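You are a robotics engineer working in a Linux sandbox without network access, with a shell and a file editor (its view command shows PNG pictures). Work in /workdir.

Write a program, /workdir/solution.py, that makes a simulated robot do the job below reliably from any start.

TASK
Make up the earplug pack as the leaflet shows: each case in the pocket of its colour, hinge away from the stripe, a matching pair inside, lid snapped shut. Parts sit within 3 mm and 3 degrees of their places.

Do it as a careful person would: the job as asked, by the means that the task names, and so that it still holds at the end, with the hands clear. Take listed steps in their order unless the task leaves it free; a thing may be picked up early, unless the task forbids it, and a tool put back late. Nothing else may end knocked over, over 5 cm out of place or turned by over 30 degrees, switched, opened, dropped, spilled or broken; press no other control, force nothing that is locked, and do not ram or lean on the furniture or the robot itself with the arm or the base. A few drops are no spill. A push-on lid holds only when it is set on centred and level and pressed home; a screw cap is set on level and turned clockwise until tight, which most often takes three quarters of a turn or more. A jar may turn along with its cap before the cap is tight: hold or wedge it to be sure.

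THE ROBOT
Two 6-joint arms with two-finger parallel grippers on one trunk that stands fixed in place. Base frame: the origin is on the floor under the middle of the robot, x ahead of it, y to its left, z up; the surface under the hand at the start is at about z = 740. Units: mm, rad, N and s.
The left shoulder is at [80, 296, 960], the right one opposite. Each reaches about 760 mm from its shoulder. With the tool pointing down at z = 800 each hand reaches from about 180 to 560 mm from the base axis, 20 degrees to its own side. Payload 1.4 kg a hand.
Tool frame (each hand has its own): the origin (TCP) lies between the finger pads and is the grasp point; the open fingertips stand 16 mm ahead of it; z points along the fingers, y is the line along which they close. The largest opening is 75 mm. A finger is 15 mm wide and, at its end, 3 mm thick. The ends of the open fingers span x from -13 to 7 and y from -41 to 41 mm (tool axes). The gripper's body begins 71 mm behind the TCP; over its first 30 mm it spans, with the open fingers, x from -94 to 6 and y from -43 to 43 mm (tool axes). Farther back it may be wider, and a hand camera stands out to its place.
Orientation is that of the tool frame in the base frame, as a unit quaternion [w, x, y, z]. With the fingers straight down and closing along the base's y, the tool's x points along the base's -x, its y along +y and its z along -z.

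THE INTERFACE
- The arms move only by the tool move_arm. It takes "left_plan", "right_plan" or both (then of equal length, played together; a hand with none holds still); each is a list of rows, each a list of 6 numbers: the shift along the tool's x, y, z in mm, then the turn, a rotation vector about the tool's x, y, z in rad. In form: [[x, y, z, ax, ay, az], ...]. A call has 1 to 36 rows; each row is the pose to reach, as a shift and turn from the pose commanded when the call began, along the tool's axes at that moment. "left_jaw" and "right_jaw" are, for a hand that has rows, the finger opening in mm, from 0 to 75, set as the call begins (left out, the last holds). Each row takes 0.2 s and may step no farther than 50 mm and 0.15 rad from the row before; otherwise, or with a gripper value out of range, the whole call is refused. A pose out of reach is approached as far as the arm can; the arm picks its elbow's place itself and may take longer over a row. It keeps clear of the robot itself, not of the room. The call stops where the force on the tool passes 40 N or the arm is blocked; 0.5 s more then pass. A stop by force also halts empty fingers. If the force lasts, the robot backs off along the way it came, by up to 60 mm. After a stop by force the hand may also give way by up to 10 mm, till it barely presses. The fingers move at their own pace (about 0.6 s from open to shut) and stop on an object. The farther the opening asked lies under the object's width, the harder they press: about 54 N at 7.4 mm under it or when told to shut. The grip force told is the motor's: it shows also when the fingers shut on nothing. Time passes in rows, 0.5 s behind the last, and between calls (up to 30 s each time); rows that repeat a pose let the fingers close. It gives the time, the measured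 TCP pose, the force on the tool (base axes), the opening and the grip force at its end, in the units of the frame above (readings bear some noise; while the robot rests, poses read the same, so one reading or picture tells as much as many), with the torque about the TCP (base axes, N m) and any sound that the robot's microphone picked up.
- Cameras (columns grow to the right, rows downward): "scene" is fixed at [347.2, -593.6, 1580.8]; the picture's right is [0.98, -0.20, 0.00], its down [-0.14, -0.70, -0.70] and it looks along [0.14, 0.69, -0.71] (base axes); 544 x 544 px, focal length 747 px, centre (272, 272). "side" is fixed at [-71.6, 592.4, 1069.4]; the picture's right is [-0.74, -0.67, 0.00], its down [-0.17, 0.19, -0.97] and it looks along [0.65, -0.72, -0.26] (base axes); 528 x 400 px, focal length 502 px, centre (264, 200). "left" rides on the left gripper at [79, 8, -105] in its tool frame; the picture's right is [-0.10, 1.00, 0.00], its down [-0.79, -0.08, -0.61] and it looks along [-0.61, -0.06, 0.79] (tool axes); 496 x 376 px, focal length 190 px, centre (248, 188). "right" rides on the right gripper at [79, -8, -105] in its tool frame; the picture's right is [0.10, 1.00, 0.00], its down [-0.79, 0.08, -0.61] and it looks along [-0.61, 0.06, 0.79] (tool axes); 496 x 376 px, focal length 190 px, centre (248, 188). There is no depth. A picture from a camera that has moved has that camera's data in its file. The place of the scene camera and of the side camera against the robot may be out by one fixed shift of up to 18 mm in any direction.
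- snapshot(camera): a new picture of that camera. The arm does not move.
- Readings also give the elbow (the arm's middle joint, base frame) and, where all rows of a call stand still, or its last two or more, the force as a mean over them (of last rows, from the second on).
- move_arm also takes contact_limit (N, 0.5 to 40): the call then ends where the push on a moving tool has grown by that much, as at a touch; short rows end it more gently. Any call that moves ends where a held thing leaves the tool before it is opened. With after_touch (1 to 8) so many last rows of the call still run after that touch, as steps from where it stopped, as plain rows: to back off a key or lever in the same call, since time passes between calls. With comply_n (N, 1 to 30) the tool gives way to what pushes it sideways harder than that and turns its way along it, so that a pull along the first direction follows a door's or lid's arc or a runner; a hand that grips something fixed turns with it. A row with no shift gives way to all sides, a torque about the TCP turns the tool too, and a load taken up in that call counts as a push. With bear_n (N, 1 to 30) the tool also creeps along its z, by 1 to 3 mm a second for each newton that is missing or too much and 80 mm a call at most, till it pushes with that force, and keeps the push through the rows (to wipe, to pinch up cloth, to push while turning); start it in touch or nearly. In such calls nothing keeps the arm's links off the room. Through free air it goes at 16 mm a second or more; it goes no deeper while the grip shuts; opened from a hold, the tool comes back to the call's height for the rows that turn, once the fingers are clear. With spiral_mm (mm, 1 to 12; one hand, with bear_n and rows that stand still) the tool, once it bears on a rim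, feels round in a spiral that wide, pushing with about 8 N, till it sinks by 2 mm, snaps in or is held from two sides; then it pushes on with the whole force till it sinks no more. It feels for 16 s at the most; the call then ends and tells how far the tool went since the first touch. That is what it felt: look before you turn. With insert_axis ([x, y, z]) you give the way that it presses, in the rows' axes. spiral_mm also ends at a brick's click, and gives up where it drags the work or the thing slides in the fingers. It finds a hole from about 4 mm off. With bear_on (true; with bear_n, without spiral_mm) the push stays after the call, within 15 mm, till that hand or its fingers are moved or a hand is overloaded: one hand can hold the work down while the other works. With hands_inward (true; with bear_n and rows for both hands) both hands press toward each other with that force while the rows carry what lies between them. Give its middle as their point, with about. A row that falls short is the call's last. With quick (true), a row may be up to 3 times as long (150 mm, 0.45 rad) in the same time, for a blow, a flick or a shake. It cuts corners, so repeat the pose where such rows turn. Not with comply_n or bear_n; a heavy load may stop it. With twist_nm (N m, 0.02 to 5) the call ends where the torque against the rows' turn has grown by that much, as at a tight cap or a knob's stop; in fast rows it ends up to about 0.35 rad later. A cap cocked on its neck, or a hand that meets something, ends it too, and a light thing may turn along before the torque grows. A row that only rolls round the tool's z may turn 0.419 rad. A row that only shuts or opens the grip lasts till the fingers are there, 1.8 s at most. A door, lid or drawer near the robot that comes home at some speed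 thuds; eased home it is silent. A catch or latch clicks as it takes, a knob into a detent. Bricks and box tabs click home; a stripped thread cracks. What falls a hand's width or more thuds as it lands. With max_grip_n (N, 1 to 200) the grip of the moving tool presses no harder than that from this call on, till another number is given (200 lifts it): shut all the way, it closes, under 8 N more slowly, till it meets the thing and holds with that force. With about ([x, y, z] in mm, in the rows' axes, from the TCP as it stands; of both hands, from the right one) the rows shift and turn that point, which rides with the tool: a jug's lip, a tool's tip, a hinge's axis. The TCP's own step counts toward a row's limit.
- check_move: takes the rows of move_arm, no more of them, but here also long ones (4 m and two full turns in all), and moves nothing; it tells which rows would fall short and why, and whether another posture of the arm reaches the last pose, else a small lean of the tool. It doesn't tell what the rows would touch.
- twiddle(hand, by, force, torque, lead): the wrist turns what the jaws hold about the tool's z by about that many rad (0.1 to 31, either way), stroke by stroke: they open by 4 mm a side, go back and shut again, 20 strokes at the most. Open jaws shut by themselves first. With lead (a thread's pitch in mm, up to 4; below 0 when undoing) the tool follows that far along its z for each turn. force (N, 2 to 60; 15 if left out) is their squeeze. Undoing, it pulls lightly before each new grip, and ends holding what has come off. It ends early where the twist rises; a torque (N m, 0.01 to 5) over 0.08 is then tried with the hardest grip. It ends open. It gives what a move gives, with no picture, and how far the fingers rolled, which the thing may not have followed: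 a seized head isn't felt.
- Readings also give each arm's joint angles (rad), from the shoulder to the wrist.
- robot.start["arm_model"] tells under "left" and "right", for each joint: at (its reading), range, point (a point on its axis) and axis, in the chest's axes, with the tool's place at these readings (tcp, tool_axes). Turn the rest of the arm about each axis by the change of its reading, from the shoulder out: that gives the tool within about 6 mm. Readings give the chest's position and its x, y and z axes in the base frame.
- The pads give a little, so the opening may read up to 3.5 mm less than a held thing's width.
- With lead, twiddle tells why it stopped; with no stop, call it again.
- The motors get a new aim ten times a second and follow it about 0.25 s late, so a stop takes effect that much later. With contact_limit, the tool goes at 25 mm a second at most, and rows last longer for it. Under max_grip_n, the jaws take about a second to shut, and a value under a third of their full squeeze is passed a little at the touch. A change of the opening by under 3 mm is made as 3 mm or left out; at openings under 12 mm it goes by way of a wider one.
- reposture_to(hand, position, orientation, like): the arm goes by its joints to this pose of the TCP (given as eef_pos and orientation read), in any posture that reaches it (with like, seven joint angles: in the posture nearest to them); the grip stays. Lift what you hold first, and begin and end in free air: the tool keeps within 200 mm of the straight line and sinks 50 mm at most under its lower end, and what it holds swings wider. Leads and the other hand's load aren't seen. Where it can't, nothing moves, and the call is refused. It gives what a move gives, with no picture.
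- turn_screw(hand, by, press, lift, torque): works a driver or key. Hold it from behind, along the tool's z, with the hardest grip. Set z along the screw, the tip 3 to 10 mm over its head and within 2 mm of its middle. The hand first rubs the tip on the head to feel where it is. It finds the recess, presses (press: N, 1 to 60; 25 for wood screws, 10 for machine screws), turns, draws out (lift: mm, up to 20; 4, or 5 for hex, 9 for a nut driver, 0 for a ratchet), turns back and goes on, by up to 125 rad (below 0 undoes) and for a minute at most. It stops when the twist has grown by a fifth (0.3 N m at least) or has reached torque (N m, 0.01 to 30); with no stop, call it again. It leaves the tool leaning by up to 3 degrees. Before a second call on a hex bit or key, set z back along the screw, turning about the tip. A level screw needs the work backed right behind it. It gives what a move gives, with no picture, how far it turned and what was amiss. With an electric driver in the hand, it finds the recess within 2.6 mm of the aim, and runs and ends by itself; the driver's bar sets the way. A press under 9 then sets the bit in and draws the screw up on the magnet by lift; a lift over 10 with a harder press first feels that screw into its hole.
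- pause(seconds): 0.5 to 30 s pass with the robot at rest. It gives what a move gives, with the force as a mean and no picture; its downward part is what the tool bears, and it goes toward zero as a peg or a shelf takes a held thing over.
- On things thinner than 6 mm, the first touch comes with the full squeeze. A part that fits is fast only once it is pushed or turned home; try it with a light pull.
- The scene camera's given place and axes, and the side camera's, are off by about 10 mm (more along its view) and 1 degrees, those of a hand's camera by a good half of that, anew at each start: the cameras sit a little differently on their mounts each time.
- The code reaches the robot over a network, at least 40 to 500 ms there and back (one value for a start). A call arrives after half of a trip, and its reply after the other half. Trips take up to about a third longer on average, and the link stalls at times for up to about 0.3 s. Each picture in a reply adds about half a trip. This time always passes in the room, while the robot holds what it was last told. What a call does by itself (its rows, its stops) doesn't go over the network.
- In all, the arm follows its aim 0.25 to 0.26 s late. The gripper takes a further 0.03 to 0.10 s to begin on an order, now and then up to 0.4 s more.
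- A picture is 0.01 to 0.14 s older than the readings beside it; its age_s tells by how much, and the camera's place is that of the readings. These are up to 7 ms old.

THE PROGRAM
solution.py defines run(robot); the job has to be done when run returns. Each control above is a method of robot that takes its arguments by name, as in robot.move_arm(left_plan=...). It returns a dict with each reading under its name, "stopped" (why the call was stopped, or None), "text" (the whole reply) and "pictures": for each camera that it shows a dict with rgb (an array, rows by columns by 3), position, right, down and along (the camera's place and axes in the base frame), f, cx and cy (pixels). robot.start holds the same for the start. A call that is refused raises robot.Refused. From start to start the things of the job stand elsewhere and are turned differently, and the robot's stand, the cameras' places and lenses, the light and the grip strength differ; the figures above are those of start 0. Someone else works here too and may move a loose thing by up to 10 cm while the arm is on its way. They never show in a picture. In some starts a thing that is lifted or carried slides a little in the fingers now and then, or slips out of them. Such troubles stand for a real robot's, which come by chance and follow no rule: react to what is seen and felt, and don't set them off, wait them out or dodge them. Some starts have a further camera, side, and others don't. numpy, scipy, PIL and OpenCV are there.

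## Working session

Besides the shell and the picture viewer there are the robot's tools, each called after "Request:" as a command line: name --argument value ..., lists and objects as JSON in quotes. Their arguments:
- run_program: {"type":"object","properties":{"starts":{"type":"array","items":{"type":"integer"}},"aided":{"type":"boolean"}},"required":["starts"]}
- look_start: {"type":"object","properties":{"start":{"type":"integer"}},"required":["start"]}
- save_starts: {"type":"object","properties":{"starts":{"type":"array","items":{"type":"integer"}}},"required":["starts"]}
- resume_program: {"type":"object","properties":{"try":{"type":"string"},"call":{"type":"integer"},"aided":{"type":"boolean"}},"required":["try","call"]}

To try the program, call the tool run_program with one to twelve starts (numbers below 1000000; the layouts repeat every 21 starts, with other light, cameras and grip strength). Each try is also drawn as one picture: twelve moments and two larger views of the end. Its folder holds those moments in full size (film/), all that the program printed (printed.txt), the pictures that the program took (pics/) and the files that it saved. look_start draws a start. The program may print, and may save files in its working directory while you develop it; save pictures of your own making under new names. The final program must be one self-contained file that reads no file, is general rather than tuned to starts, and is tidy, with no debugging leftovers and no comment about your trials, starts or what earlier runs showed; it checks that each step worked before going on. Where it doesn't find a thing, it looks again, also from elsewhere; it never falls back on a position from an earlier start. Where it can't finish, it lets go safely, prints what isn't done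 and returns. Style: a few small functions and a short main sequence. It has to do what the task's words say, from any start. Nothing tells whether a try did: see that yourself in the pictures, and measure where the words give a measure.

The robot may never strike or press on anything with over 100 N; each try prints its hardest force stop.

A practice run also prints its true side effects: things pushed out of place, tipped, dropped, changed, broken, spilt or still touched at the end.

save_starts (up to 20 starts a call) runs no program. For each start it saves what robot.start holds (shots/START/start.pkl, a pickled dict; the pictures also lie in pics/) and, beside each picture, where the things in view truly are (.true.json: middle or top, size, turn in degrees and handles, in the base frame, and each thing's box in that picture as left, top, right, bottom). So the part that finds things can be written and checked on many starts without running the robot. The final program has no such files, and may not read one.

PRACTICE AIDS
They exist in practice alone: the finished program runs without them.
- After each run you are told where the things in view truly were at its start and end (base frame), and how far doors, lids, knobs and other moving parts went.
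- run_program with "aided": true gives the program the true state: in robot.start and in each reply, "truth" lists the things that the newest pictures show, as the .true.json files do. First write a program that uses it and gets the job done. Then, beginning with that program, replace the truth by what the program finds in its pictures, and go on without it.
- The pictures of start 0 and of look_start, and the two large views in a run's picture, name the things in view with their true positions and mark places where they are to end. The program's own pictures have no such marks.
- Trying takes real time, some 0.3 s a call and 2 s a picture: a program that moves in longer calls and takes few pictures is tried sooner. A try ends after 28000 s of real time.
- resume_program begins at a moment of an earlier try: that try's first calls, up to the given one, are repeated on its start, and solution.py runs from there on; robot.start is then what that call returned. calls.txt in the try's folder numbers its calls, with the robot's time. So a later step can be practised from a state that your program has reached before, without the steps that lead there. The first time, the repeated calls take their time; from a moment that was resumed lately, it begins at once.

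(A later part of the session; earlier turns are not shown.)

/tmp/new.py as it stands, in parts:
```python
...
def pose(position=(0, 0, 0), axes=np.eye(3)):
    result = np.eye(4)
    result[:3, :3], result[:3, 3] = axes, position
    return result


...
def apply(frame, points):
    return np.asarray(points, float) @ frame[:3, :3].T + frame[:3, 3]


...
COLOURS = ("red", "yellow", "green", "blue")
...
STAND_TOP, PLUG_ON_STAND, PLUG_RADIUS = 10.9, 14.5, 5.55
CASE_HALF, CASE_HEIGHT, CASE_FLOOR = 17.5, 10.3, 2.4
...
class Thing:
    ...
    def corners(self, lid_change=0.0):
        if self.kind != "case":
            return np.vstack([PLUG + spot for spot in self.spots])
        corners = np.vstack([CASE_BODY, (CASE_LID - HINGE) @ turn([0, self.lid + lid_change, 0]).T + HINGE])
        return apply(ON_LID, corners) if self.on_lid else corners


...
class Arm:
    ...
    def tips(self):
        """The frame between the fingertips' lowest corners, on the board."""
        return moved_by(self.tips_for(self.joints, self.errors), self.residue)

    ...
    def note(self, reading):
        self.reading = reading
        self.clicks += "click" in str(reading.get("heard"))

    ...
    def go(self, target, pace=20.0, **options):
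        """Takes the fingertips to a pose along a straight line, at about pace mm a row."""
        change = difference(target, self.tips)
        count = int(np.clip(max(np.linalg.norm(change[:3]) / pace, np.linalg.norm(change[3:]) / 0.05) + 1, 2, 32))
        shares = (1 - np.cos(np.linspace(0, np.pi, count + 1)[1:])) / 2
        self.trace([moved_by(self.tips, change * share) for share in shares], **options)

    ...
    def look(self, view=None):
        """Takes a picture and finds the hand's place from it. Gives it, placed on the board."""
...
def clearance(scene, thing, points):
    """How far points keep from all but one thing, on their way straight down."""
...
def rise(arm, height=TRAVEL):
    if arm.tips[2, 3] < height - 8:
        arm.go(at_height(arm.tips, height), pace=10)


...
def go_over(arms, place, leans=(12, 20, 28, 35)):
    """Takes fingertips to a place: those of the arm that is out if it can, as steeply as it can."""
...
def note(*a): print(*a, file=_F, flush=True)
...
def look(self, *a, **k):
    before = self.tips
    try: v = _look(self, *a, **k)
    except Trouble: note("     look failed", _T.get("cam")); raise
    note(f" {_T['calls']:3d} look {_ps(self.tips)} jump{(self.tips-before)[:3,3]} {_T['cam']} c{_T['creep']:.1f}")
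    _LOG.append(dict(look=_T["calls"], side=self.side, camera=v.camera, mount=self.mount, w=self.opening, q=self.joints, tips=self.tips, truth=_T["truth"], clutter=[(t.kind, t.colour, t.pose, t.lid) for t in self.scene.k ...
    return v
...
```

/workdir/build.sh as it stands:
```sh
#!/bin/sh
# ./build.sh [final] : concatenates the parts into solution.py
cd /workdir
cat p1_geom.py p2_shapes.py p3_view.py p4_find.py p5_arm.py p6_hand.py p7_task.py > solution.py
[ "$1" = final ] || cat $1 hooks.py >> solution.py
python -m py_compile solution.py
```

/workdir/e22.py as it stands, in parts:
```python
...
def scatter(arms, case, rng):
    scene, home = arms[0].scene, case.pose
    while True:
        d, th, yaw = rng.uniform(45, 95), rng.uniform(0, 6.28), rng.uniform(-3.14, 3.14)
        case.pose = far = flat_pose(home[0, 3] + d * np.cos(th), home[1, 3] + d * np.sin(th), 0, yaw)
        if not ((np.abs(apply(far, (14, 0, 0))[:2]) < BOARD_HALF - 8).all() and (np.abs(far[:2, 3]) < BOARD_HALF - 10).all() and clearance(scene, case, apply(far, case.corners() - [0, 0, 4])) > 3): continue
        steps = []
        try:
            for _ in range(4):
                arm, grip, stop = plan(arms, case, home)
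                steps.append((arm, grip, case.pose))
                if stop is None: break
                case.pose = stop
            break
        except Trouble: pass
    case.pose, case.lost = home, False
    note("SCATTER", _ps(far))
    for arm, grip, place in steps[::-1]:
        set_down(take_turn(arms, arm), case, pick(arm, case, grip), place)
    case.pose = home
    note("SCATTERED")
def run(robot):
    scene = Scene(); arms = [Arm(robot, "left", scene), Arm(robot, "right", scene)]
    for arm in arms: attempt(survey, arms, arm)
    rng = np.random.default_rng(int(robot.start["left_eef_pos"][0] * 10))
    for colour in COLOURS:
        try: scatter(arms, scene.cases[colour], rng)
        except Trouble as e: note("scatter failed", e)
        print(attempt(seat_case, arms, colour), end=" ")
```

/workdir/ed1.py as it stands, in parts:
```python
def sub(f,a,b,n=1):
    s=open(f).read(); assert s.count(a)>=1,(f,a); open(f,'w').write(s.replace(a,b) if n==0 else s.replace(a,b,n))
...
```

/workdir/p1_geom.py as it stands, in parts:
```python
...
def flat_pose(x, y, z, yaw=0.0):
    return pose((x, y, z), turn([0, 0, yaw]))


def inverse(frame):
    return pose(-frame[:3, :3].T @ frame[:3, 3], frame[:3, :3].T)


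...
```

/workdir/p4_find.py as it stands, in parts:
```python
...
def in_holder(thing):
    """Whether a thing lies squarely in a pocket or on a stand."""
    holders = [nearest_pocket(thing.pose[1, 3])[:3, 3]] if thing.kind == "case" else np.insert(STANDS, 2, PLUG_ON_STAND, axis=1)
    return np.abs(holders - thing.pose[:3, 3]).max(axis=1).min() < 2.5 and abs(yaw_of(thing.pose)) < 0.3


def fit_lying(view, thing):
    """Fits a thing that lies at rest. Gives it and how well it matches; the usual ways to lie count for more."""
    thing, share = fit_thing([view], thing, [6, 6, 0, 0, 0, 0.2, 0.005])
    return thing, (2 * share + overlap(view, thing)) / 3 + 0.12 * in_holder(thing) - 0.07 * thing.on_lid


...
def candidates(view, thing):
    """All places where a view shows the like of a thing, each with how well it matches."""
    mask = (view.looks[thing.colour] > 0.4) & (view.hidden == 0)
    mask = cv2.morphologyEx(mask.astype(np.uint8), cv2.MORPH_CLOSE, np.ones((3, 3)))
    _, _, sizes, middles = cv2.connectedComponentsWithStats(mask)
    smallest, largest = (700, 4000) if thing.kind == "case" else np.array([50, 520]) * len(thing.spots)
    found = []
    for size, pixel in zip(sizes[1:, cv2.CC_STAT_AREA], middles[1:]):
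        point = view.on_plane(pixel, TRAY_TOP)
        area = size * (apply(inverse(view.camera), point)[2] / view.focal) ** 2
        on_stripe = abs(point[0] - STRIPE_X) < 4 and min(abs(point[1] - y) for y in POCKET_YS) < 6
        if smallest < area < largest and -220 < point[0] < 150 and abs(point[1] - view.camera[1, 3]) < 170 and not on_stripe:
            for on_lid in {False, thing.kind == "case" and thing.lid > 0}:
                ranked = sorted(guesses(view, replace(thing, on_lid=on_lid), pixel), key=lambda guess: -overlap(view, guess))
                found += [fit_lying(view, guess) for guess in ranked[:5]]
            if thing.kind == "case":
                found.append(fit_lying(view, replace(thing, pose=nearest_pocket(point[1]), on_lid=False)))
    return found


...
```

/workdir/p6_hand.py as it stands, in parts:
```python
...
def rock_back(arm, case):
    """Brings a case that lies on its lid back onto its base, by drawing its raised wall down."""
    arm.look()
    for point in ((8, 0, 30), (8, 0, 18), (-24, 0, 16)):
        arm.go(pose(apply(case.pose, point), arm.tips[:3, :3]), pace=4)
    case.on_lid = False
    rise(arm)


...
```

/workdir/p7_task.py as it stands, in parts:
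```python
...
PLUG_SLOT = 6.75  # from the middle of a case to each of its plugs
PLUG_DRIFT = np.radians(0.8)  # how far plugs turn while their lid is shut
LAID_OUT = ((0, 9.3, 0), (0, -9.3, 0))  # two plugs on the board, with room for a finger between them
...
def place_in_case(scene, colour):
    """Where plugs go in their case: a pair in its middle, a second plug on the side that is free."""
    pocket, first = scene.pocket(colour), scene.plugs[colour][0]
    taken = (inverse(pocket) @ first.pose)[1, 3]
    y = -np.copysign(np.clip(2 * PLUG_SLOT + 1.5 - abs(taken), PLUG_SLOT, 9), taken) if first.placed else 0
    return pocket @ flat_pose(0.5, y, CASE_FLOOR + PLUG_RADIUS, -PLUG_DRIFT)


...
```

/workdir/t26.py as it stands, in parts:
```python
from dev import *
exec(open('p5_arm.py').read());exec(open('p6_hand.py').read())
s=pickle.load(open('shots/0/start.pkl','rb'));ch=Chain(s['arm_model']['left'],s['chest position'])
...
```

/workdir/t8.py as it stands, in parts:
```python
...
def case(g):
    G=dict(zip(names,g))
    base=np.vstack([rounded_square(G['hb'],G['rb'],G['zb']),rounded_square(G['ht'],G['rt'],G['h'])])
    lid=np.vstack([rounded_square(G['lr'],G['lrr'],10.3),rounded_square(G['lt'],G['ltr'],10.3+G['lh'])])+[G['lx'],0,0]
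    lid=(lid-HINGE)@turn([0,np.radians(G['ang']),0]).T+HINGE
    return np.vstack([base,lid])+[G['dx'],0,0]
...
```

```bash
cd /workdir && cat ed1.py | head -30 && mkdir -p old/v9 && cp p[1-7]_*.py old/v9/ && python - <<'E'
from ed1 import *
sub('p4_find.py', '''    """Fits a thing that lies at rest. Gives it and how well it matches; the usual ways to lie count for more."""''','''    """Fits a thing that lies at rest. Gives it and how well it matches; to lie in a holder counts for more."""''')
sub('p4_find.py', ''' + 0.12 * in_holder(thing) - 0.07 * thing.on_lid''',''' + 0.12 * in_holder(thing)''')
sub('p4_find.py', '''                found += [fit_lying(view, guess) for guess in ranked[:5]]
''','''                surprise = 0.07 * (on_lid and not thing.on_lid)
                found += [(seen, match - surprise) for seen, match in (fit_lying(view, guess) for guess in ranked[:5])]
''')
sub('p6_hand.py', '''back onto its base, by drawing its raised wall down."""''','''back onto its base, by pressing its raised floor down."""''')
sub('p6_hand.py', '''((8, 0, 30), (8, 0, 18), (-24, 0, 16))''','''((2, 0, 32), (-1, 0, 16), (-5, 0, 6.5))''')
sub('p7_task.py', '''PLUG_DRIFT = np.radians(0.8)  # how far plugs turn while their lid is shut''','''PLUG_DRIFT = flat_pose(-0.5, -0.7, 0, np.radians(0.8))  # how plugs shift and turn while their lid is shut''')
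sub('p7_task.py', '''    return pocket @ flat_pose(0.5, y, CASE_FLOOR + PLUG_RADIUS, -PLUG_DRIFT)''','''    return pocket @ inverse(PLUG_DRIFT) @ flat_pose(0, y, CASE_FLOOR + PLUG_RADIUS)''')
E
cat p1_geom.py; grep -n CHECKPOINT runs/050_start1096/log.txt | head -3; grep -n CHECKPOINT runs/050_start1098/log.txt
```

```text
def sub(f,a,b,n=1):
    s=open(f).read(); assert s.count(a)>=1,(f,a); open(f,'w').write(s.replace(a,b) if n==0 else s.replace(a,b,n))
def cut(f,a,b,new):
    s=open(f).read(); i=s.index(a); j=s.index(b,i); open(f,'w').write(s[:i]+new+s[j:])
"""Makes up the earplug pack: cases into their pockets, a pair of plugs into each, lids shut."""
from contextlib import suppress
from copy import copy
from dataclasses import dataclass, replace
from itertools import product

import cv2
import numpy as np
from scipy.spatial.transform import Rotation

cv2.setNumThreads(1)

# ---------------------------------------------------------------- poses (4 x 4 matrices, mm)


def turn(vector):
    return Rotation.from_rotvec(vector).as_matrix()


def turn_vector(matrix):
    return Rotation.from_matrix(matrix[:3, :3]).as_rotvec()


def pose(position=(0, 0, 0), axes=np.eye(3)):
    result = np.eye(4)
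    result[:3, :3], result[:3, 3] = axes, position
    return result


def step_pose(step):
    """The pose that a shift and a rotation vector lead to."""
    return pose(step[:3], turn(step[3:6]))


def flat_pose(x, y, z, yaw=0.0):
    return pose((x, y, z), turn([0, 0, yaw]))


def inverse(frame):
    return pose(-frame[:3, :3].T @ frame[:3, 3], frame[:3, :3].T)


def apply(frame, points):
    return np.asarray(points, float) @ frame[:3, :3].T + frame[:3, 3]


def shifted(frame, shift):
    return pose(frame[:3, 3] + shift, frame[:3, :3])


def at_height(frame, z):
    return shifted(frame, [0, 0, z - frame[2, 3]])


def yaw_of(frame):
    """The heading of a frame, judged by its y axis."""
    return np.arctan2(-frame[0, 1], frame[1, 1])


def hand_axes(lean, yaw=0.0, roll=0.0):
    """Fingers down and closing along y, leant outward, rolled about x and turned about z."""
    return turn([0, 0, yaw]) @ turn([roll, 0, 0]) @ turn([0, -lean, 0]) @ np.diag([-1.0, 1, -1])

181:CHECKPOINT 85
299:CHECKPOINT 157
424:CHECKPOINT 232
174:CHECKPOINT 98
294:CHECKPOINT 171
436:CHECKPOINT 259
571:CHECKPOINT 324
```

```bash
cd /workdir && python - <<'E'
s=open('e22.py').read()
s=s.replace("clearance(scene, case, apply(far, case.corners() - [0, 0, 4])) > 3","clearance(scene, case, apply(far, np.vstack([case.corners(), replace(case, on_lid=True).corners()]) - [0, 0, 8])) > 8 and apply(far, (48, 0, 0))[0] < 85")
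s=s.replace("""    case.pose = home
    note("SCATTERED")""","""    arm = go_over(arms, apply(far, (36, 0, 55)), (20, 28, 35))
    arm.look()
    for point in ((36, 0, 34), (41, 0, 22), (47, 0, 7)):
        arm.go(pose(apply(far, point), arm.tips[:3, :3]), pace=4)
    rise(arm)
    case.pose = home
    note("SCATTERED")""")
s=s.replace("for colour in COLOURS:","for colour in COLOURS[:3]:")
open('e27.py','w').write(s)
E
./build.sh e27.py
```

```text
(no output)
```

Request:
run_program --starts '[1101,1102,1103,1104,1105,1106]' --aided true

```text
start 1101: the program ran to its end; ended at 475 s after 247 calls; force stops 0; side effects: none; picture: runs/051_start1101/film.png
truly, at the start (base frame, mm): tinted case middle [535.0, 195.0, 756.0], turned -90.0 degrees; silicone plug middle [438.0, -78.0, 766.0], turned -90.0 degrees; silicone plug middle [438.0, 186.0, 766.0], turned -90.0 degrees; tinted case middle [535.0, -205.0, 756.0], turned -90.0 degrees; silicone plug middle [438.0, 90.0, 766.0], turned -90.0 degrees; silicone plug middle [438.0, -174.0, 766.0], turned -90.0 degrees; tinted case middle [535.0, 265.0, 756.0], turned -90.0 degrees; silicone plug middle [438.0, 138.0, 766.0], turned -90.0 degrees; silicone plug middle [438.0, -30.0, 766.0], turned -90.0 degrees; tinted case middle [535.0, -135.0, 756.0], turned -90.0 degrees; silicone plug middle [438.0, -126.0, 766.0], turned -90.0 degrees; silicone plug middle [438.0, 234.0, 766.0], turned -90.0 degrees; yellow pyjama top middle [479.0, -616.0, 768.0], its own corners (two of the hem, then the upper outer ends) [[417.0, -598.0, 742.0], [445.0, -686.0, 742.0], [476.0, -713.0, 741.0], [436.0, -533.0, 741.0]], the middle of its top edge [579.0, -639.0, 754.0], 20% lying open; earplug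 board middle [510.0, 30.0, 751.0], turned -90.0 degrees; red case lid middle [571.0, 195.0, 767.0], turned to 146.3 degrees (shut 0.0, open 170.0); pack tray middle [540.0, 30.0, 755.0], turned -90.0 degrees
truly, at the end (base frame, mm): tinted case middle [544.0, 114.0, 760.0], turned -90.0 degrees; silicone plug middle [438.0, -78.0, 766.0], turned -90.0 degrees; silicone plug middle [438.0, 186.0, 766.0], turned -90.0 degrees; tinted case middle [543.0, 59.0, 760.0], turned -90.0 degrees; silicone plug middle [438.0, 90.0, 766.0], turned -90.0 degrees; silicone plug middle [438.0, -174.0, 766.0], turned -90.0 degrees; tinted case middle [543.0, 3.0, 760.0], turned -90.0 degrees; silicone plug middle [438.0, 138.0, 766.0], turned -90.0 degrees; silicone plug middle [438.0, -30.0, 766.0], turned -90.0 degrees; tinted case middle [535.0, -135.0, 756.0], turned -90.0 degrees; silicone plug middle [438.0, -126.0, 766.0], turned -90.0 degrees; silicone plug middle [438.0, 234.0, 766.0], turned -90.0 degrees; green case lid middle [579.0, 3.0, 771.0], turned to 148.9 degrees (shut 0.0, open 170.0); pack tray middle [539.0, 30.0, 755.0], turned -90.0 degrees; earplug board middle [510.0, 30.0, 751.0], turned -90.0 degrees; blue case lid middle [571.0, -135.0, 767.0], turned to 146.9 degrees (shut 0.0, open 170.0)
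truly, parts that move: red case lid turns from 0 (shut) to 170 (open) degrees: 146.3 at the start, 146.3 to 148.3 on the way, 148.3 at the end; yellow case lid turns from 0 (shut) to 170 (open) degrees: 146.3 at the start, 146.3 to 148.9 on the way, 148.9 at the end; blue case lid turns from 0 (shut) to 170 (open) degrees: 146.3 at the start, 146.3 to 146.9 on the way, 146.9 at the end; green case lid turns from 0 (shut) to 170 (open) degrees: 146.3 at the start, 146.3 to 148.9 on the way, 148.9 at the end
None None None

start 1102: the program ran to its end; ended at 634 s after 331 calls; force stops 0; side effects: none; picture: runs/051_start1102/film.png
truly, at the start (base frame, mm): tinted case middle [535.0, 145.0, 756.0], turned -90.0 degrees; silicone plug middle [438.0, -128.0, 766.0], turned -90.0 degrees; silicone plug middle [438.0, 136.0, 766.0], turned -90.0 degrees; tinted case middle [535.0, -255.0, 756.0], turned -90.0 degrees; silicone plug middle [438.0, 40.0, 766.0], turned -90.0 degrees; silicone plug middle [438.0, -224.0, 766.0], turned -90.0 degrees; tinted case middle [535.0, 215.0, 756.0], turned -90.0 degrees; silicone plug middle [438.0, 88.0, 766.0], turned -90.0 degrees; silicone plug middle [438.0, -80.0, 766.0], turned -90.0 degrees; tinted case middle [535.0, -185.0, 756.0], turned -90.0 degrees; silicone plug middle [438.0, -176.0, 766.0], turned -90.0 degrees; silicone plug middle [438.0, 184.0, 766.0], turned -90.0 degrees; red case lid middle [571.0, 145.0, 767.0], turned to 146.3 degrees (shut 0.0, open 170.0); earplug board middle [510.0, -20.0, 751.0], turned -90.0 degrees; green case lid middle [571.0, 215.0, 767.0], turned to 146.3 degrees (shut 0.0, open 170.0); pack tray middle [540.0, -20.0, 755.0], turned -90.0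 degrees
truly, at the end (base frame, mm): tinted case middle [544.0, 63.0, 760.0], turned -91.0 degrees; silicone plug middle [438.0, -128.0, 766.0], turned -90.0 degrees; silicone plug middle [438.0, 136.0, 766.0], turned -90.0 degrees; tinted case middle [545.0, 7.0, 760.0], turned -90.0 degrees; silicone plug middle [438.0, 40.0, 766.0], turned -90.0 degrees; silicone plug middle [438.0, -224.0, 766.0], turned -90.0 degrees; tinted case middle [544.0, -48.0, 760.0], turned -90.0 degrees; silicone plug middle [438.0, 88.0, 766.0], turned -90.0 degrees; silicone plug middle [438.0, -80.0, 766.0], turned -90.0 degrees; tinted case middle [535.0, -185.0, 756.0], turned -90.0 degrees; silicone plug middle [438.0, -176.0, 766.0], turned -90.0 degrees; silicone plug middle [438.0, 184.0, 766.0], turned -90.0 degrees; green case lid middle [580.0, -48.0, 771.0], turned to 148.7 degrees (shut 0.0, open 170.0); pack tray middle [540.0, -20.0, 755.0], turned -90.0 degrees; earplug board middle [510.0, -20.0, 751.0], turned -90.0 degrees; blue case lid middle [571.0, -185.0, 767.0], turned to 147.0 degrees (shut 0.0, open 170.0)
truly, parts that move: red case lid turns from 0 (shut) to 170 (open) degrees: 146.3 at the start, 146.3 to 149.2 on the way, 149.2 at the end; green case lid turns from 0 (shut) to 170 (open) degrees: 146.3 at the start, 146.3 to 148.8 on the way, 148.7 at the end; yellow case lid turns from 0 (shut) to 170 (open) degrees: 146.3 at the start, 146.3 to 149.1 on the way, 149.1 at the end; blue case lid turns from 0 (shut) to 170 (open) degrees: 146.3 at the start, 146.3 to 147 on the way, 147 at the end
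None None None

start 1103: the program ran to its end; ended at 667 s after 304 calls; force stops 0; side effects: none; picture: runs/051_start1103/film.png
truly, at the start (base frame, mm): tinted case middle [535.0, 195.0, 756.0], turned -90.0 degrees; silicone plug middle [438.0, -78.0, 766.0], turned -90.0 degrees; silicone plug middle [438.0, 186.0, 766.0], turned -90.0 degrees; tinted case middle [535.0, -205.0, 756.0], turned -90.0 degrees; silicone plug middle [438.0, 90.0, 766.0], turned -90.0 degrees; silicone plug middle [438.0, -174.0, 766.0], turned -90.0 degrees; tinted case middle [535.0, 265.0, 756.0], turned -90.0 degrees; silicone plug middle [438.0, 138.0, 766.0], turned -90.0 degrees; silicone plug middle [438.0, -30.0, 766.0], turned -90.0 degrees; tinted case middle [535.0, -135.0, 756.0], turned -90.0 degrees; silicone plug middle [438.0, -126.0, 766.0], turned -90.0 degrees; silicone plug middle [438.0, 234.0, 766.0], turned -90.0 degrees; yellow pyjama top middle [479.0, -615.0, 769.0], its own corners (two of the hem, then the upper outer ends) [[417.0, -598.0, 742.0], [446.0, -686.0, 742.0], [477.0, -713.0, 741.0], [436.0, -533.0, 741.0]], the middle of its top edge [579.0, -637.0, 753.0], 21% lying open; green case lid middle [571.0, 265.0, 767.0], turned to 146.3 degrees (shut 0.0, open 170.0)
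truly, at the end (base frame, mm): tinted case middle [544.0, 112.0, 760.0], turned -90.0 degrees; silicone plug middle [438.0, -78.0, 766.0], turned -90.0 degrees; silicone plug middle [438.0, 186.0, 766.0], turned -90.0 degrees; tinted case middle [544.0, 58.0, 760.0], turned -90.0 degrees; silicone plug middle [438.0, 90.0, 766.0], turned -90.0 degrees; silicone plug middle [438.0, -174.0, 766.0], turned -90.0 degrees; tinted case middle [544.0, 3.0, 760.0], turned -89.0 degrees; silicone plug middle [438.0, 138.0, 766.0], turned -90.0 degrees; silicone plug middle [438.0, -30.0, 766.0], turned -90.0 degrees; tinted case middle [535.0, -135.0, 756.0], turned -90.0 degrees; silicone plug middle [438.0, -126.0, 766.0], turned -90.0 degrees; silicone plug middle [438.0, 234.0, 766.0], turned -90.0 degrees; green case lid middle [580.0, 4.0, 771.0], turned to 148.8 degrees (shut 0.0, open 170.0); pack tray middle [540.0, 30.0, 755.0], turned -90.0 degrees; earplug board middle [510.0, 30.0, 751.0], turned -90.0 degrees; blue case lid middle [571.0, -135.0, 767.0], turned to 147.1 degrees (shut 0.0, open 170.0)
truly, parts that move: green case lid turns from 0 (shut) to 170 (open) degrees: 146.3 at the start, 146.3 to 148.8 on the way, 148.8 at the end; yellow case lid turns from 0 (shut) to 170 (open) degrees: 146.3 at the start, 146.3 to 149.2 on the way, 149.2 at the end; blue case lid turns from 0 (shut) to 170 (open) degrees: 146.3 at the start, 146.3 to 147.1 on the way, 147.1 at the end; red case lid turns from 0 (shut) to 170 (open) degrees: 146.3 at the start, 146.3 to 148.7 on the way, 148.7 at the end
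None None None

start 1104: the program ran to its end; ended at 488 s after 254 calls; force stops 0; side effects: none; picture: runs/051_start1104/film.png
truly, at the start (base frame, mm): tinted case middle [535.0, 195.0, 756.0], turned -90.0 degrees; silicone plug middle [438.0, -78.0, 766.0], turned -90.0 degrees; silicone plug middle [438.0, 186.0, 766.0], turned -90.0 degrees; tinted case middle [535.0, -205.0, 756.0], turned -90.0 degrees; silicone plug middle [438.0, 90.0, 766.0], turned -90.0 degrees; silicone plug middle [438.0, -174.0, 766.0], turned -90.0 degrees; tinted case middle [535.0, 265.0, 756.0], turned -90.0 degrees; silicone plug middle [438.0, 138.0, 766.0], turned -90.0 degrees; silicone plug middle [438.0, -30.0, 766.0], turned -90.0 degrees; tinted case middle [535.0, -135.0, 756.0], turned -90.0 degrees; silicone plug middle [438.0, -126.0, 766.0], turned -90.0 degrees; silicone plug middle [438.0, 234.0, 766.0], turned -90.0 degrees; blue case lid middle [571.0, -135.0, 767.0], turned to 146.3 degrees (shut 0.0, open 170.0); earplug board middle [510.0, 30.0, 751.0], turned -90.0 degrees; yellow case lid middle [571.0, -205.0, 767.0], turned to 146.3 degrees (shut 0.0, open 170.0); pack tray middle [540.0, 30.0, 755.0], turned -90.0 degrees
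truly, at the end (base frame, mm): tinted case middle [545.0, 113.0, 760.0], turned -90.0 degrees; silicone plug middle [438.0, -78.0, 766.0], turned -90.0 degrees; silicone plug middle [438.0, 186.0, 766.0], turned -90.0 degrees; tinted case middle [545.0, 58.0, 760.0], turned -90.0 degrees; silicone plug middle [438.0, 90.0, 766.0], turned -90.0 degrees; silicone plug middle [438.0, -174.0, 766.0], turned -90.0 degrees; tinted case middle [545.0, 2.0, 760.0], turned -91.0 degrees; silicone plug middle [438.0, 138.0, 766.0], turned -90.0 degrees; silicone plug middle [438.0, -30.0, 766.0], turned -90.0 degrees; tinted case middle [535.0, -135.0, 756.0], turned -90.0 degrees; silicone plug middle [438.0, -126.0, 766.0], turned -90.0 degrees; silicone plug middle [438.0, 234.0, 766.0], turned -90.0 degrees; green case lid middle [581.0, 2.0, 771.0], turned to 148.6 degrees (shut 0.0, open 170.0); pack tray middle [540.0, 30.0, 755.0], turned -90.0 degrees; earplug board middle [510.0, 30.0, 751.0], turned -90.0 degrees; blue case lid middle [571.0, -135.0, 767.0], turned to 146.9 degrees (shut 0.0, open 170.0)
truly, parts that move: blue case lid turns from 0 (shut) to 170 (open) degrees: 146.3 at the start, 146.3 to 146.9 on the way, 146.9 at the end; yellow case lid turns from 0 (shut) to 170 (open) degrees: 146.3 at the start, 146.3 to 148.1 on the way, 148.1 at the end; green case lid turns from 0 (shut) to 170 (open) degrees: 146.3 at the start, 146.3 to 148.6 on the way, 148.6 at the end; red case lid turns from 0 (shut) to 170 (open) degrees: 146.3 at the start, 146.3 to 148.5 on the way, 148.5 at the end
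None None None

start 1105: the program ran to its end; ended at 612 s after 298 calls; force stops 0; side effects: none; picture: runs/051_start1105/film.png
truly, at the start (base frame, mm): tinted case middle [535.0, 195.0, 756.0], turned -90.0 degrees; silicone plug middle [438.0, -78.0, 766.0], turned -90.0 degrees; silicone plug middle [438.0, 186.0, 766.0], turned -90.0 degrees; tinted case middle [535.0, -205.0, 756.0], turned -90.0 degrees; silicone plug middle [438.0, 90.0, 766.0], turned -90.0 degrees; silicone plug middle [438.0, -174.0, 766.0], turned -90.0 degrees; tinted case middle [535.0, 265.0, 756.0], turned -90.0 degrees; silicone plug middle [438.0, 138.0, 766.0], turned -90.0 degrees; silicone plug middle [438.0, -30.0, 766.0], turned -90.0 degrees; tinted case middle [535.0, -135.0, 756.0], turned -90.0 degrees; silicone plug middle [438.0, -126.0, 766.0], turned -90.0 degrees; silicone plug middle [438.0, 234.0, 766.0], turned -90.0 degrees; blue case lid middle [571.0, -135.0, 767.0], turned to 146.3 degrees (shut 0.0, open 170.0); earplug board middle [510.0, 30.0, 751.0], turned -90.0 degrees; yellow case lid middle [571.0, -205.0, 767.0], turned to 146.3 degrees (shut 0.0, open 170.0); pack tray middle [540.0, 30.0, 755.0], turned -90.0 degrees
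truly, at the end (base frame, mm): tinted case middle [544.0, 112.0, 760.0], turned -90.0 degrees; silicone plug middle [438.0, -78.0, 766.0], turned -90.0 degrees; silicone plug middle [438.0, 186.0, 766.0], turned -90.0 degrees; tinted case middle [544.0, 57.0, 760.0], turned -90.0 degrees; silicone plug middle [438.0, 90.0, 766.0], turned -90.0 degrees; silicone plug middle [438.0, -174.0, 766.0], turned -90.0 degrees; tinted case middle [544.0, 3.0, 760.0], turned -90.0 degrees; silicone plug middle [438.0, 138.0, 766.0], turned -90.0 degrees; silicone plug middle [438.0, -30.0, 766.0], turned -90.0 degrees; tinted case middle [523.0, -191.0, 756.0], turned -17.0 degrees; silicone plug middle [438.0, -126.0, 766.0], turned -90.0 degrees; silicone plug middle [438.0, 234.0, 766.0], turned -90.0 degrees; green case lid middle [580.0, 3.0, 771.0], turned to 148.4 degrees (shut 0.0, open 170.0); pack tray middle [540.0, 30.0, 755.0], turned -90.0 degrees; earplug board middle [510.0, 30.0, 751.0], turned -90.0 degrees; blue case lid middle [534.0, -157.0, 767.0], turned to 147.4 degrees (shut 0.0, open 170.0)
truly, parts that move: blue case lid turns from 0 (shut) to 170 (open) degrees: 146.3 at the start, 146.3 to 147.4 on the way, 147.4 at the end; yellow case lid turns from 0 (shut) to 170 (open) degrees: 146.3 at the start, 146.3 to 150.2 on the way, 150.2 at the end; red case lid turns from 0 (shut) to 170 (open) degrees: 146.3 at the start, 146.3 to 148.9 on the way, 148.9 at the end; green case lid turns from 0 (shut) to 170 (open) degrees: 146.3 at the start, 146.3 to 148.4 on the way, 148.4 at the end
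None None None

start 1106: the program ran to its end; ended at 677 s after 322 calls; force stops 0; side effects: none; picture: runs/051_start1106/film.png
truly, at the start (base frame, mm): tinted case middle [535.0, 195.0, 756.0], turned -90.0 degrees; silicone plug middle [438.0, -78.0, 766.0], turned -90.0 degrees; silicone plug middle [438.0, 186.0, 766.0], turned -90.0 degrees; tinted case middle [535.0, -205.0, 756.0], turned -90.0 degrees; silicone plug middle [438.0, 90.0, 766.0], turned -90.0 degrees; silicone plug middle [438.0, -174.0, 766.0], turned -90.0 degrees; tinted case middle [535.0, 265.0, 756.0], turned -90.0 degrees; silicone plug middle [438.0, 138.0, 766.0], turned -90.0 degrees; silicone plug middle [438.0, -30.0, 766.0], turned -90.0 degrees; tinted case middle [535.0, -135.0, 756.0], turned -90.0 degrees; silicone plug middle [438.0, -126.0, 766.0], turned -90.0 degrees; silicone plug middle [438.0, 234.0, 766.0], turned -90.0 degrees; earplug board middle [510.0, 30.0, 751.0], turned -90.0 degrees; blue case lid middle [571.0, -135.0, 767.0], turned to 146.3 degrees (shut 0.0, open 170.0); pack tray middle [540.0, 30.0, 755.0], turned -90.0 degrees; yellow case lid middle [571.0, -205.0, 767.0], turned to 146.3 degrees (shut 0.0, open 170.0)
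truly, at the end (base frame, mm): tinted case middle [544.0, 112.0, 760.0], turned -89.0 degrees; silicone plug middle [438.0, -78.0, 766.0], turned -90.0 degrees; silicone plug middle [438.0, 186.0, 766.0], turned -90.0 degrees; tinted case middle [544.0, 58.0, 760.0], turned -90.0 degrees; silicone plug middle [438.0, 90.0, 766.0], turned -90.0 degrees; silicone plug middle [438.0, -174.0, 766.0], turned -90.0 degrees; tinted case middle [546.0, 2.0, 760.0], turned -90.0 degrees; silicone plug middle [438.0, 138.0, 766.0], turned -90.0 degrees; silicone plug middle [438.0, -30.0, 766.0], turned -90.0 degrees; tinted case middle [535.0, -135.0, 756.0], turned -90.0 degrees; silicone plug middle [438.0, -126.0, 766.0], turned -90.0 degrees; silicone plug middle [438.0, 234.0, 766.0], turned -90.0 degrees; green case lid middle [582.0, 2.0, 771.0], turned to 148.8 degrees (shut 0.0, open 170.0); pack tray middle [540.0, 30.0, 755.0], turned -90.0 degrees; earplug board middle [510.0, 30.0, 751.0], turned -90.0 degrees; blue case lid middle [571.0, -135.0, 767.0], turned to 147.1 degrees (shut 0.0, open 170.0)
truly, parts that move: blue case lid turns from 0 (shut) to 170 (open) degrees: 146.3 at the start, 146.3 to 147.1 on the way, 147.1 at the end; yellow case lid turns from 0 (shut) to 170 (open) degrees: 146.3 at the start, 146.3 to 149.1 on the way, 149.1 at the end; green case lid turns from 0 (shut) to 170 (open) degrees: 146.3 at the start, 146.3 to 148.8 on the way, 148.8 at the end; red case lid turns from 0 (shut) to 170 (open) degrees: 146.3 at the start, 146.3 to 149 on the way, 149 at the end
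None None None
```

```bash
cd /workdir && for s in 1101 1102 1103 1104 1105 1106; do echo == $s; grep -A4 -E "^SCATTERED|^ROCK_BACK" runs/051_start$s/log.txt | grep -E "SCATTERED|ROCK" | tr '\n' ';' ; echo; grep -E "TROUBLE|ON LID|ROCK|SCATTER " runs/051_start$s/log.txt | uniq | cut -c1-90; grep -oE "TRUE \[[^]]*\] t(1[0-9]|[23][0-9]) y-?[0-9]+" runs/051_start$s/log.txt | uniq; done
```

```text
== 1101
SCATTERED;ROCK_BACK left red case;SCATTERED;ROCK_BACK right yellow case;SCATTERED;ROCK_BACK left green case;
       spot red case (67.1,166.2,0.0|r-0.0 p0.0 y-178.7) 0.71 ON LID
       spot green case (66.7,236.4,0.0|r-0.0 p0.0 y-178.9) 0.78 ON LID
       spot yellow case (67.3,-236.5,0.0|r0.0 p0.0 y179.2) 0.78 ON LID
       spot blue case (67.1,-165.7,0.0|r0.0 p0.0 y179.0) 0.76 ON LID
SCATTER (-29.8,161.8,0.0|r0.0 p-0.0 y0.2)
       spot red case (-33.4,160.4,0.0|r0.0 p-0.0 y1.3) 0.69 ON LID
TROUBLE in pick the red case isn't where it was
       spot red case (-33.2,160.6,0.0|r0.0 p-0.0 y0.2) 0.73 ON LID
ROCK_BACK left red case
SCATTER (83.3,-222.8,0.0|r0.0 p0.0 y-91.2)
       spot yellow case (77.3,-221.3,0.0|r0.0 p-0.0 y-88.6) 0.78 ON LID
TROUBLE in pick the yellow case isn't where it was
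       spot yellow case (78.9,-220.6,0.0|r0.0 p-0.0 y-90.4) 0.84 ON LID
ROCK_BACK right yellow case
SCATTER (-30.2,224.1,0.0|r0.0 p0.0 y-51.1)
       spot green case (-14.6,2.1,-0.0|r-0.0 p0.0 y-179.0) 0.56 ON LID
       spot green case (-33.3,226.8,-0.0|r-0.0 p-0.0 y-51.3) 0.55 ON LID
TROUBLE in pick the green case isn't where it was
       spot green case (-33.3,224.6,0.0|r0.0 p-0.0 y-49.1) 0.71 ON LID
ROCK_BACK left green case
       spot green case (-13.1,1.4,0.0|r0.0 p0.0 y179.1) 0.66 ON LID
TRUE [-26.  161.    7.8] t33 y0
TRUE [  81.  -228.     7.8] t33 y267
TRUE [-29.  221.    7.8] t33 y-50
== 1102
SCATTERED;ROCK_BACK left red case;SCATTERED;ROCK_BACK right yellow case;SCATTERED;ROCK_BACK left green case;
       spot red case (66.9,165.5,0.0|r-0.0 p0.0 y-179.4) 0.76 ON LID
       spot green case (67.0,237.0,-0.0|r-0.0 p0.0 y-177.5) 0.73 ON LID
       spot yellow case (67.6,-237.0,-0.0|r0.0 p0.0 y178.9) 0.80 ON LID
       spot blue case (67.2,-165.9,0.0|r0.0 p0.0 y178.5) 0.74 ON LID
SCATTER (70.8,145.7,0.0|r0.0 p0.0 y-173.8)
       spot red case (71.8,145.6,-0.0|r0.0 p-0.0 y-174.1) 0.72 ON LID
TROUBLE in pick the red case isn't where it was
       spot red case (71.6,147.3,0.0|r0.0 p-0.0 y-173.0) 0.84 ON LID
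ROCK_BACK left red case
SCATTER (-45.2,-234.0,0.0|r0.0 p-0.0 y39.8)
       spot yellow case (-49.0,-236.6,-0.0|r0.0 p0.0 y39.6) 0.68 ON LID
TROUBLE in pick the yellow case isn't where it was
       spot yellow case (-49.0,-234.2,-0.0|r0.0 p0.0 y37.4) 0.73 ON LID
ROCK_BACK right yellow case
SCATTER (-26.2,210.9,0.0|r0.0 p0.0 y-63.2)
       spot green case (-29.9,213.3,-0.0|r-0.0 p-0.0 y-60.3) 0.62 ON LID
TROUBLE in pick the green case isn't where it was
       spot green case (-28.3,212.5,0.0|r0.0 p-0.0 y-62.3) 0.89 ON LID
ROCK_BACK left green case
TRUE [ 66.  146.    7.8] t33 y187
TRUE [ -43.  -232.     7.8] t33 y40
TRUE [-25.  207.    7.8] t33 y-63
== 1103
SCATTERED;ROCK_BACK left red case;SCATTERED;ROCK_BACK right yellow case;SCATTERED;ROCK_BACK left green case;
       spot red case (67.1,165.9,0.0|r-0.0 p0.0 y-178.5) 0.76 ON LID
       spot green case (66.8,236.4,0.0|r-0.0 p0.0 y-179.5) 0.74 ON LID
       spot yellow case (67.1,-237.2,-0.0|r0.0 p0.0 y178.4) 0.79 ON LID
       spot blue case (70.5,-166.4,0.0|r0.0 p-0.0 y178.3) 0.83 ON LID
SCATTER (89.1,145.1,0.0|r0.0 p-0.0 y97.3)
       spot red case (85.2,145.4,-0.0|r-0.0 p-0.0 y94.5) 0.82 ON LID
TROUBLE in pick the red case isn't where it was
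       spot red case (85.0,144.5,0.0|r-0.0 p-0.0 y94.6) 0.84 ON LID
ROCK_BACK left red case
SCATTER (-18.4,-166.8,0.0|r0.0 p0.0 y-86.4)
       spot yellow case (-22.0,-167.2,-0.0|r-0.0 p0.0 y-82.7) 0.66 ON LID
TROUBLE in pick the yellow case isn't where it was
       spot yellow case (-20.0,-165.0,-0.0|r0.0 p-0.0 y-86.5) 0.79 ON LID
ROCK_BACK right yellow case
SCATTER (12.1,146.8,0.0|r0.0 p0.0 y-164.0)
       spot green case (9.2,148.9,0.0|r0.0 p-0.0 y-161.5) 0.67 ON LID
TROUBLE in pick the green case isn't where it was
       spot green case (10.5,148.8,0.0|r-0.0 p0.0 y-163.2) 0.85 ON LID
ROCK_BACK left green case
TRUE [ 86.  152.    7.8] t34 y97
TRUE [  5.  146.    7.8] t33 y196
== 1104
SCATTERED;ROCK_BACK left red case;SCATTERED;ROCK_BACK right yellow case;SCATTERED;ROCK_BACK left green case;
       spot red case (67.3,165.7,0.0|r0.0 p0.0 y-179.0) 0.74 ON LID
       spot green case (67.4,236.6,0.0|r-0.0 p0.0 y-179.1) 0.76 ON LID
       spot yellow case (67.0,-236.8,-0.0|r0.0 p0.0 y179.0) 0.80 ON LID
       spot blue case (70.2,-165.0,0.0|r-0.0 p-0.0 y-179.6) 0.67 ON LID
SCATTER (-23.5,163.8,0.0|r0.0 p-0.0 y20.7)
       spot red case (-27.9,164.5,-0.0|r0.0 p-0.0 y20.7) 0.64 ON LID
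TROUBLE in pick the red case isn't where it was
       spot red case (-28.4,164.9,0.0|r0.0 p-0.0 y19.8) 0.68 ON LID
ROCK_BACK left red case
SCATTER (-28.5,-257.1,0.0|r0.0 p0.0 y-151.1)
       spot yellow case (-60.7,-262.1,-0.0|r-0.0 p0.0 y-0.5) 0.42 ON LID
TROUBLE in pick the yellow case isn't where it was
       spot yellow case (-29.9,-255.8,0.0|r0.0 p-0.0 y-147.8) 0.71 ON LID
ROCK_BACK right yellow case
SCATTER (53.2,164.0,0.0|r0.0 p-0.0 y81.5)
       spot green case (49.8,164.3,-0.0|r-0.0 p-0.0 y80.2) 0.75 ON LID
TROUBLE in pick the green case isn't where it was
       spot green case (50.0,162.6,0.0|r-0.0 p-0.0 y81.2) 0.73 ON LID
ROCK_BACK left green case
TROUBLE in pick the green case isn't where it was
       spot green case (64.4,214.8,0.0|r0.0 p0.0 y-106.5) 0.57 ON LID
TRUE [-21.  167.    7.8] t33 y21
TRUE [ -35.  -260.     7.8] t34 y209
TRUE [ 52.  171.    7.8] t33 y82
== 1105
SCATTERED;ROCK_BACK left red case;SCATTERED;ROCK_BACK right yellow case;SCATTERED;ROCK_BACK left green case;
       spot red case (67.1,165.9,0.0|r-0.0 p0.0 y-178.9) 0.77 ON LID
       spot green case (66.8,236.4,0.0|r-0.0 p0.0 y-179.9) 0.80 ON LID
       spot yellow case (66.7,-236.6,-0.0|r0.0 p0.0 y179.2) 0.82 ON LID
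       spot blue case (71.9,-166.7,-0.0|r0.0 p-0.0 y177.4) 0.77 ON LID
SCATTER (-33.3,211.2,0.0|r0.0 p0.0 y-70.7)
       spot red case (-36.2,209.6,-0.0|r-0.0 p0.0 y-66.3) 0.58 ON LID
TROUBLE in pick the red case isn't where it was
       spot red case (-35.3,211.0,0.0|r0.0 p-0.0 y-70.1) 0.74 ON LID
ROCK_BACK left red case
SCATTER (89.2,-243.3,0.0|r0.0 p0.0 y-124.2)
       spot yellow case (86.7,-242.3,0.0|r0.0 p-0.0 y-121.6) 0.80 ON LID
TROUBLE in pick the yellow case isn't where it was
       spot yellow case (86.8,-242.4,0.0|r0.0 p-0.0 y-122.2) 0.84 ON LID
ROCK_BACK right yellow case
       spot yellow case (-12.8,-1.9,-0.0|r0.0 p0.0 y179.5) 0.77 ON LID
TROUBLE in pick the yellow case isn't where it was
       spot yellow case (-13.3,-2.7,0.0|r-0.0 p-0.0 y-178.6) 0.69 ON LID
       spot yellow case (-13.1,-1.5,-0.0|r-0.0 p0.0 y179.8) 0.72 ON LID
TROUBLE in pick the yellow case isn't where it was
       spot yellow case (-13.0,-2.7,0.0|r0.0 p-0.0 y-178.8) 0.67 ON LID
       spot yellow case (-12.6,-1.8,0.0|r0.0 p0.0 y180.0) 0.71 ON LID
SCATTER (16.1,142.0,0.0|r0.0 p-0.0 y175.0)
       spot green case (-13.7,2.3,-0.0|r-0.0 p0.0 y179.4) 0.57 ON LID
       spot green case (14.4,145.0,0.0|r0.0 p-0.0 y176.2) 0.62 ON LID
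TROUBLE in pick the green case isn't where it was
       spot green case (15.1,144.3,0.0|r-0.0 p-0.0 y174.6) 0.80 ON LID
ROCK_BACK left green case
TRUE [  85.  -249.     7.8] t31 y235
TRUE [  9.  145.    8.8] t34 y175
== 1106
SCATTERED;ROCK_BACK left red case;SCATTERED;ROCK_BACK right yellow case;SCATTERED;ROCK_BACK left green case;
       spot red case (67.3,165.7,0.0|r-0.0 p0.0 y-179.1) 0.78 ON LID
       spot green case (67.1,236.4,0.0|r-0.0 p0.0 y-179.2) 0.76 ON LID
       spot yellow case (66.8,-236.6,-0.0|r0.0 p0.0 y179.1) 0.79 ON LID
       spot blue case (67.4,-165.8,0.0|r0.0 p0.0 y179.0) 0.75 ON LID
SCATTER (89.0,145.6,0.0|r0.0 p-0.0 y97.3)
       spot red case (84.5,146.6,-0.0|r-0.0 p-0.0 y93.8) 0.81 ON LID
TROUBLE in pick the red case isn't where it was
       spot red case (85.1,145.4,0.0|r-0.0 p-0.0 y95.1) 0.82 ON LID
ROCK_BACK left red case
SCATTER (-18.2,-166.6,0.0|r0.0 p0.0 y-86.4)
       spot yellow case (-21.1,-167.1,-0.0|r-0.0 p0.0 y-82.9) 0.65 ON LID
TROUBLE in pick the yellow case isn't where it was
       spot yellow case (-20.0,-165.3,0.0|r-0.0 p-0.0 y-85.3) 0.82 ON LID
ROCK_BACK right yellow case
SCATTER (11.9,146.6,0.0|r0.0 p0.0 y-164.0)
       spot green case (9.6,148.2,0.0|r0.0 p-0.0 y-161.8) 0.63 ON LID
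TROUBLE in pick the green case isn't where it was
       spot green case (11.0,148.1,-0.0|r0.0 p0.0 y-163.6) 0.83 ON LID
ROCK_BACK left green case
TRUE [ 86.  153.    7.8] t34 y97
TRUE [  6.  145.    7.8] t33 y195
```

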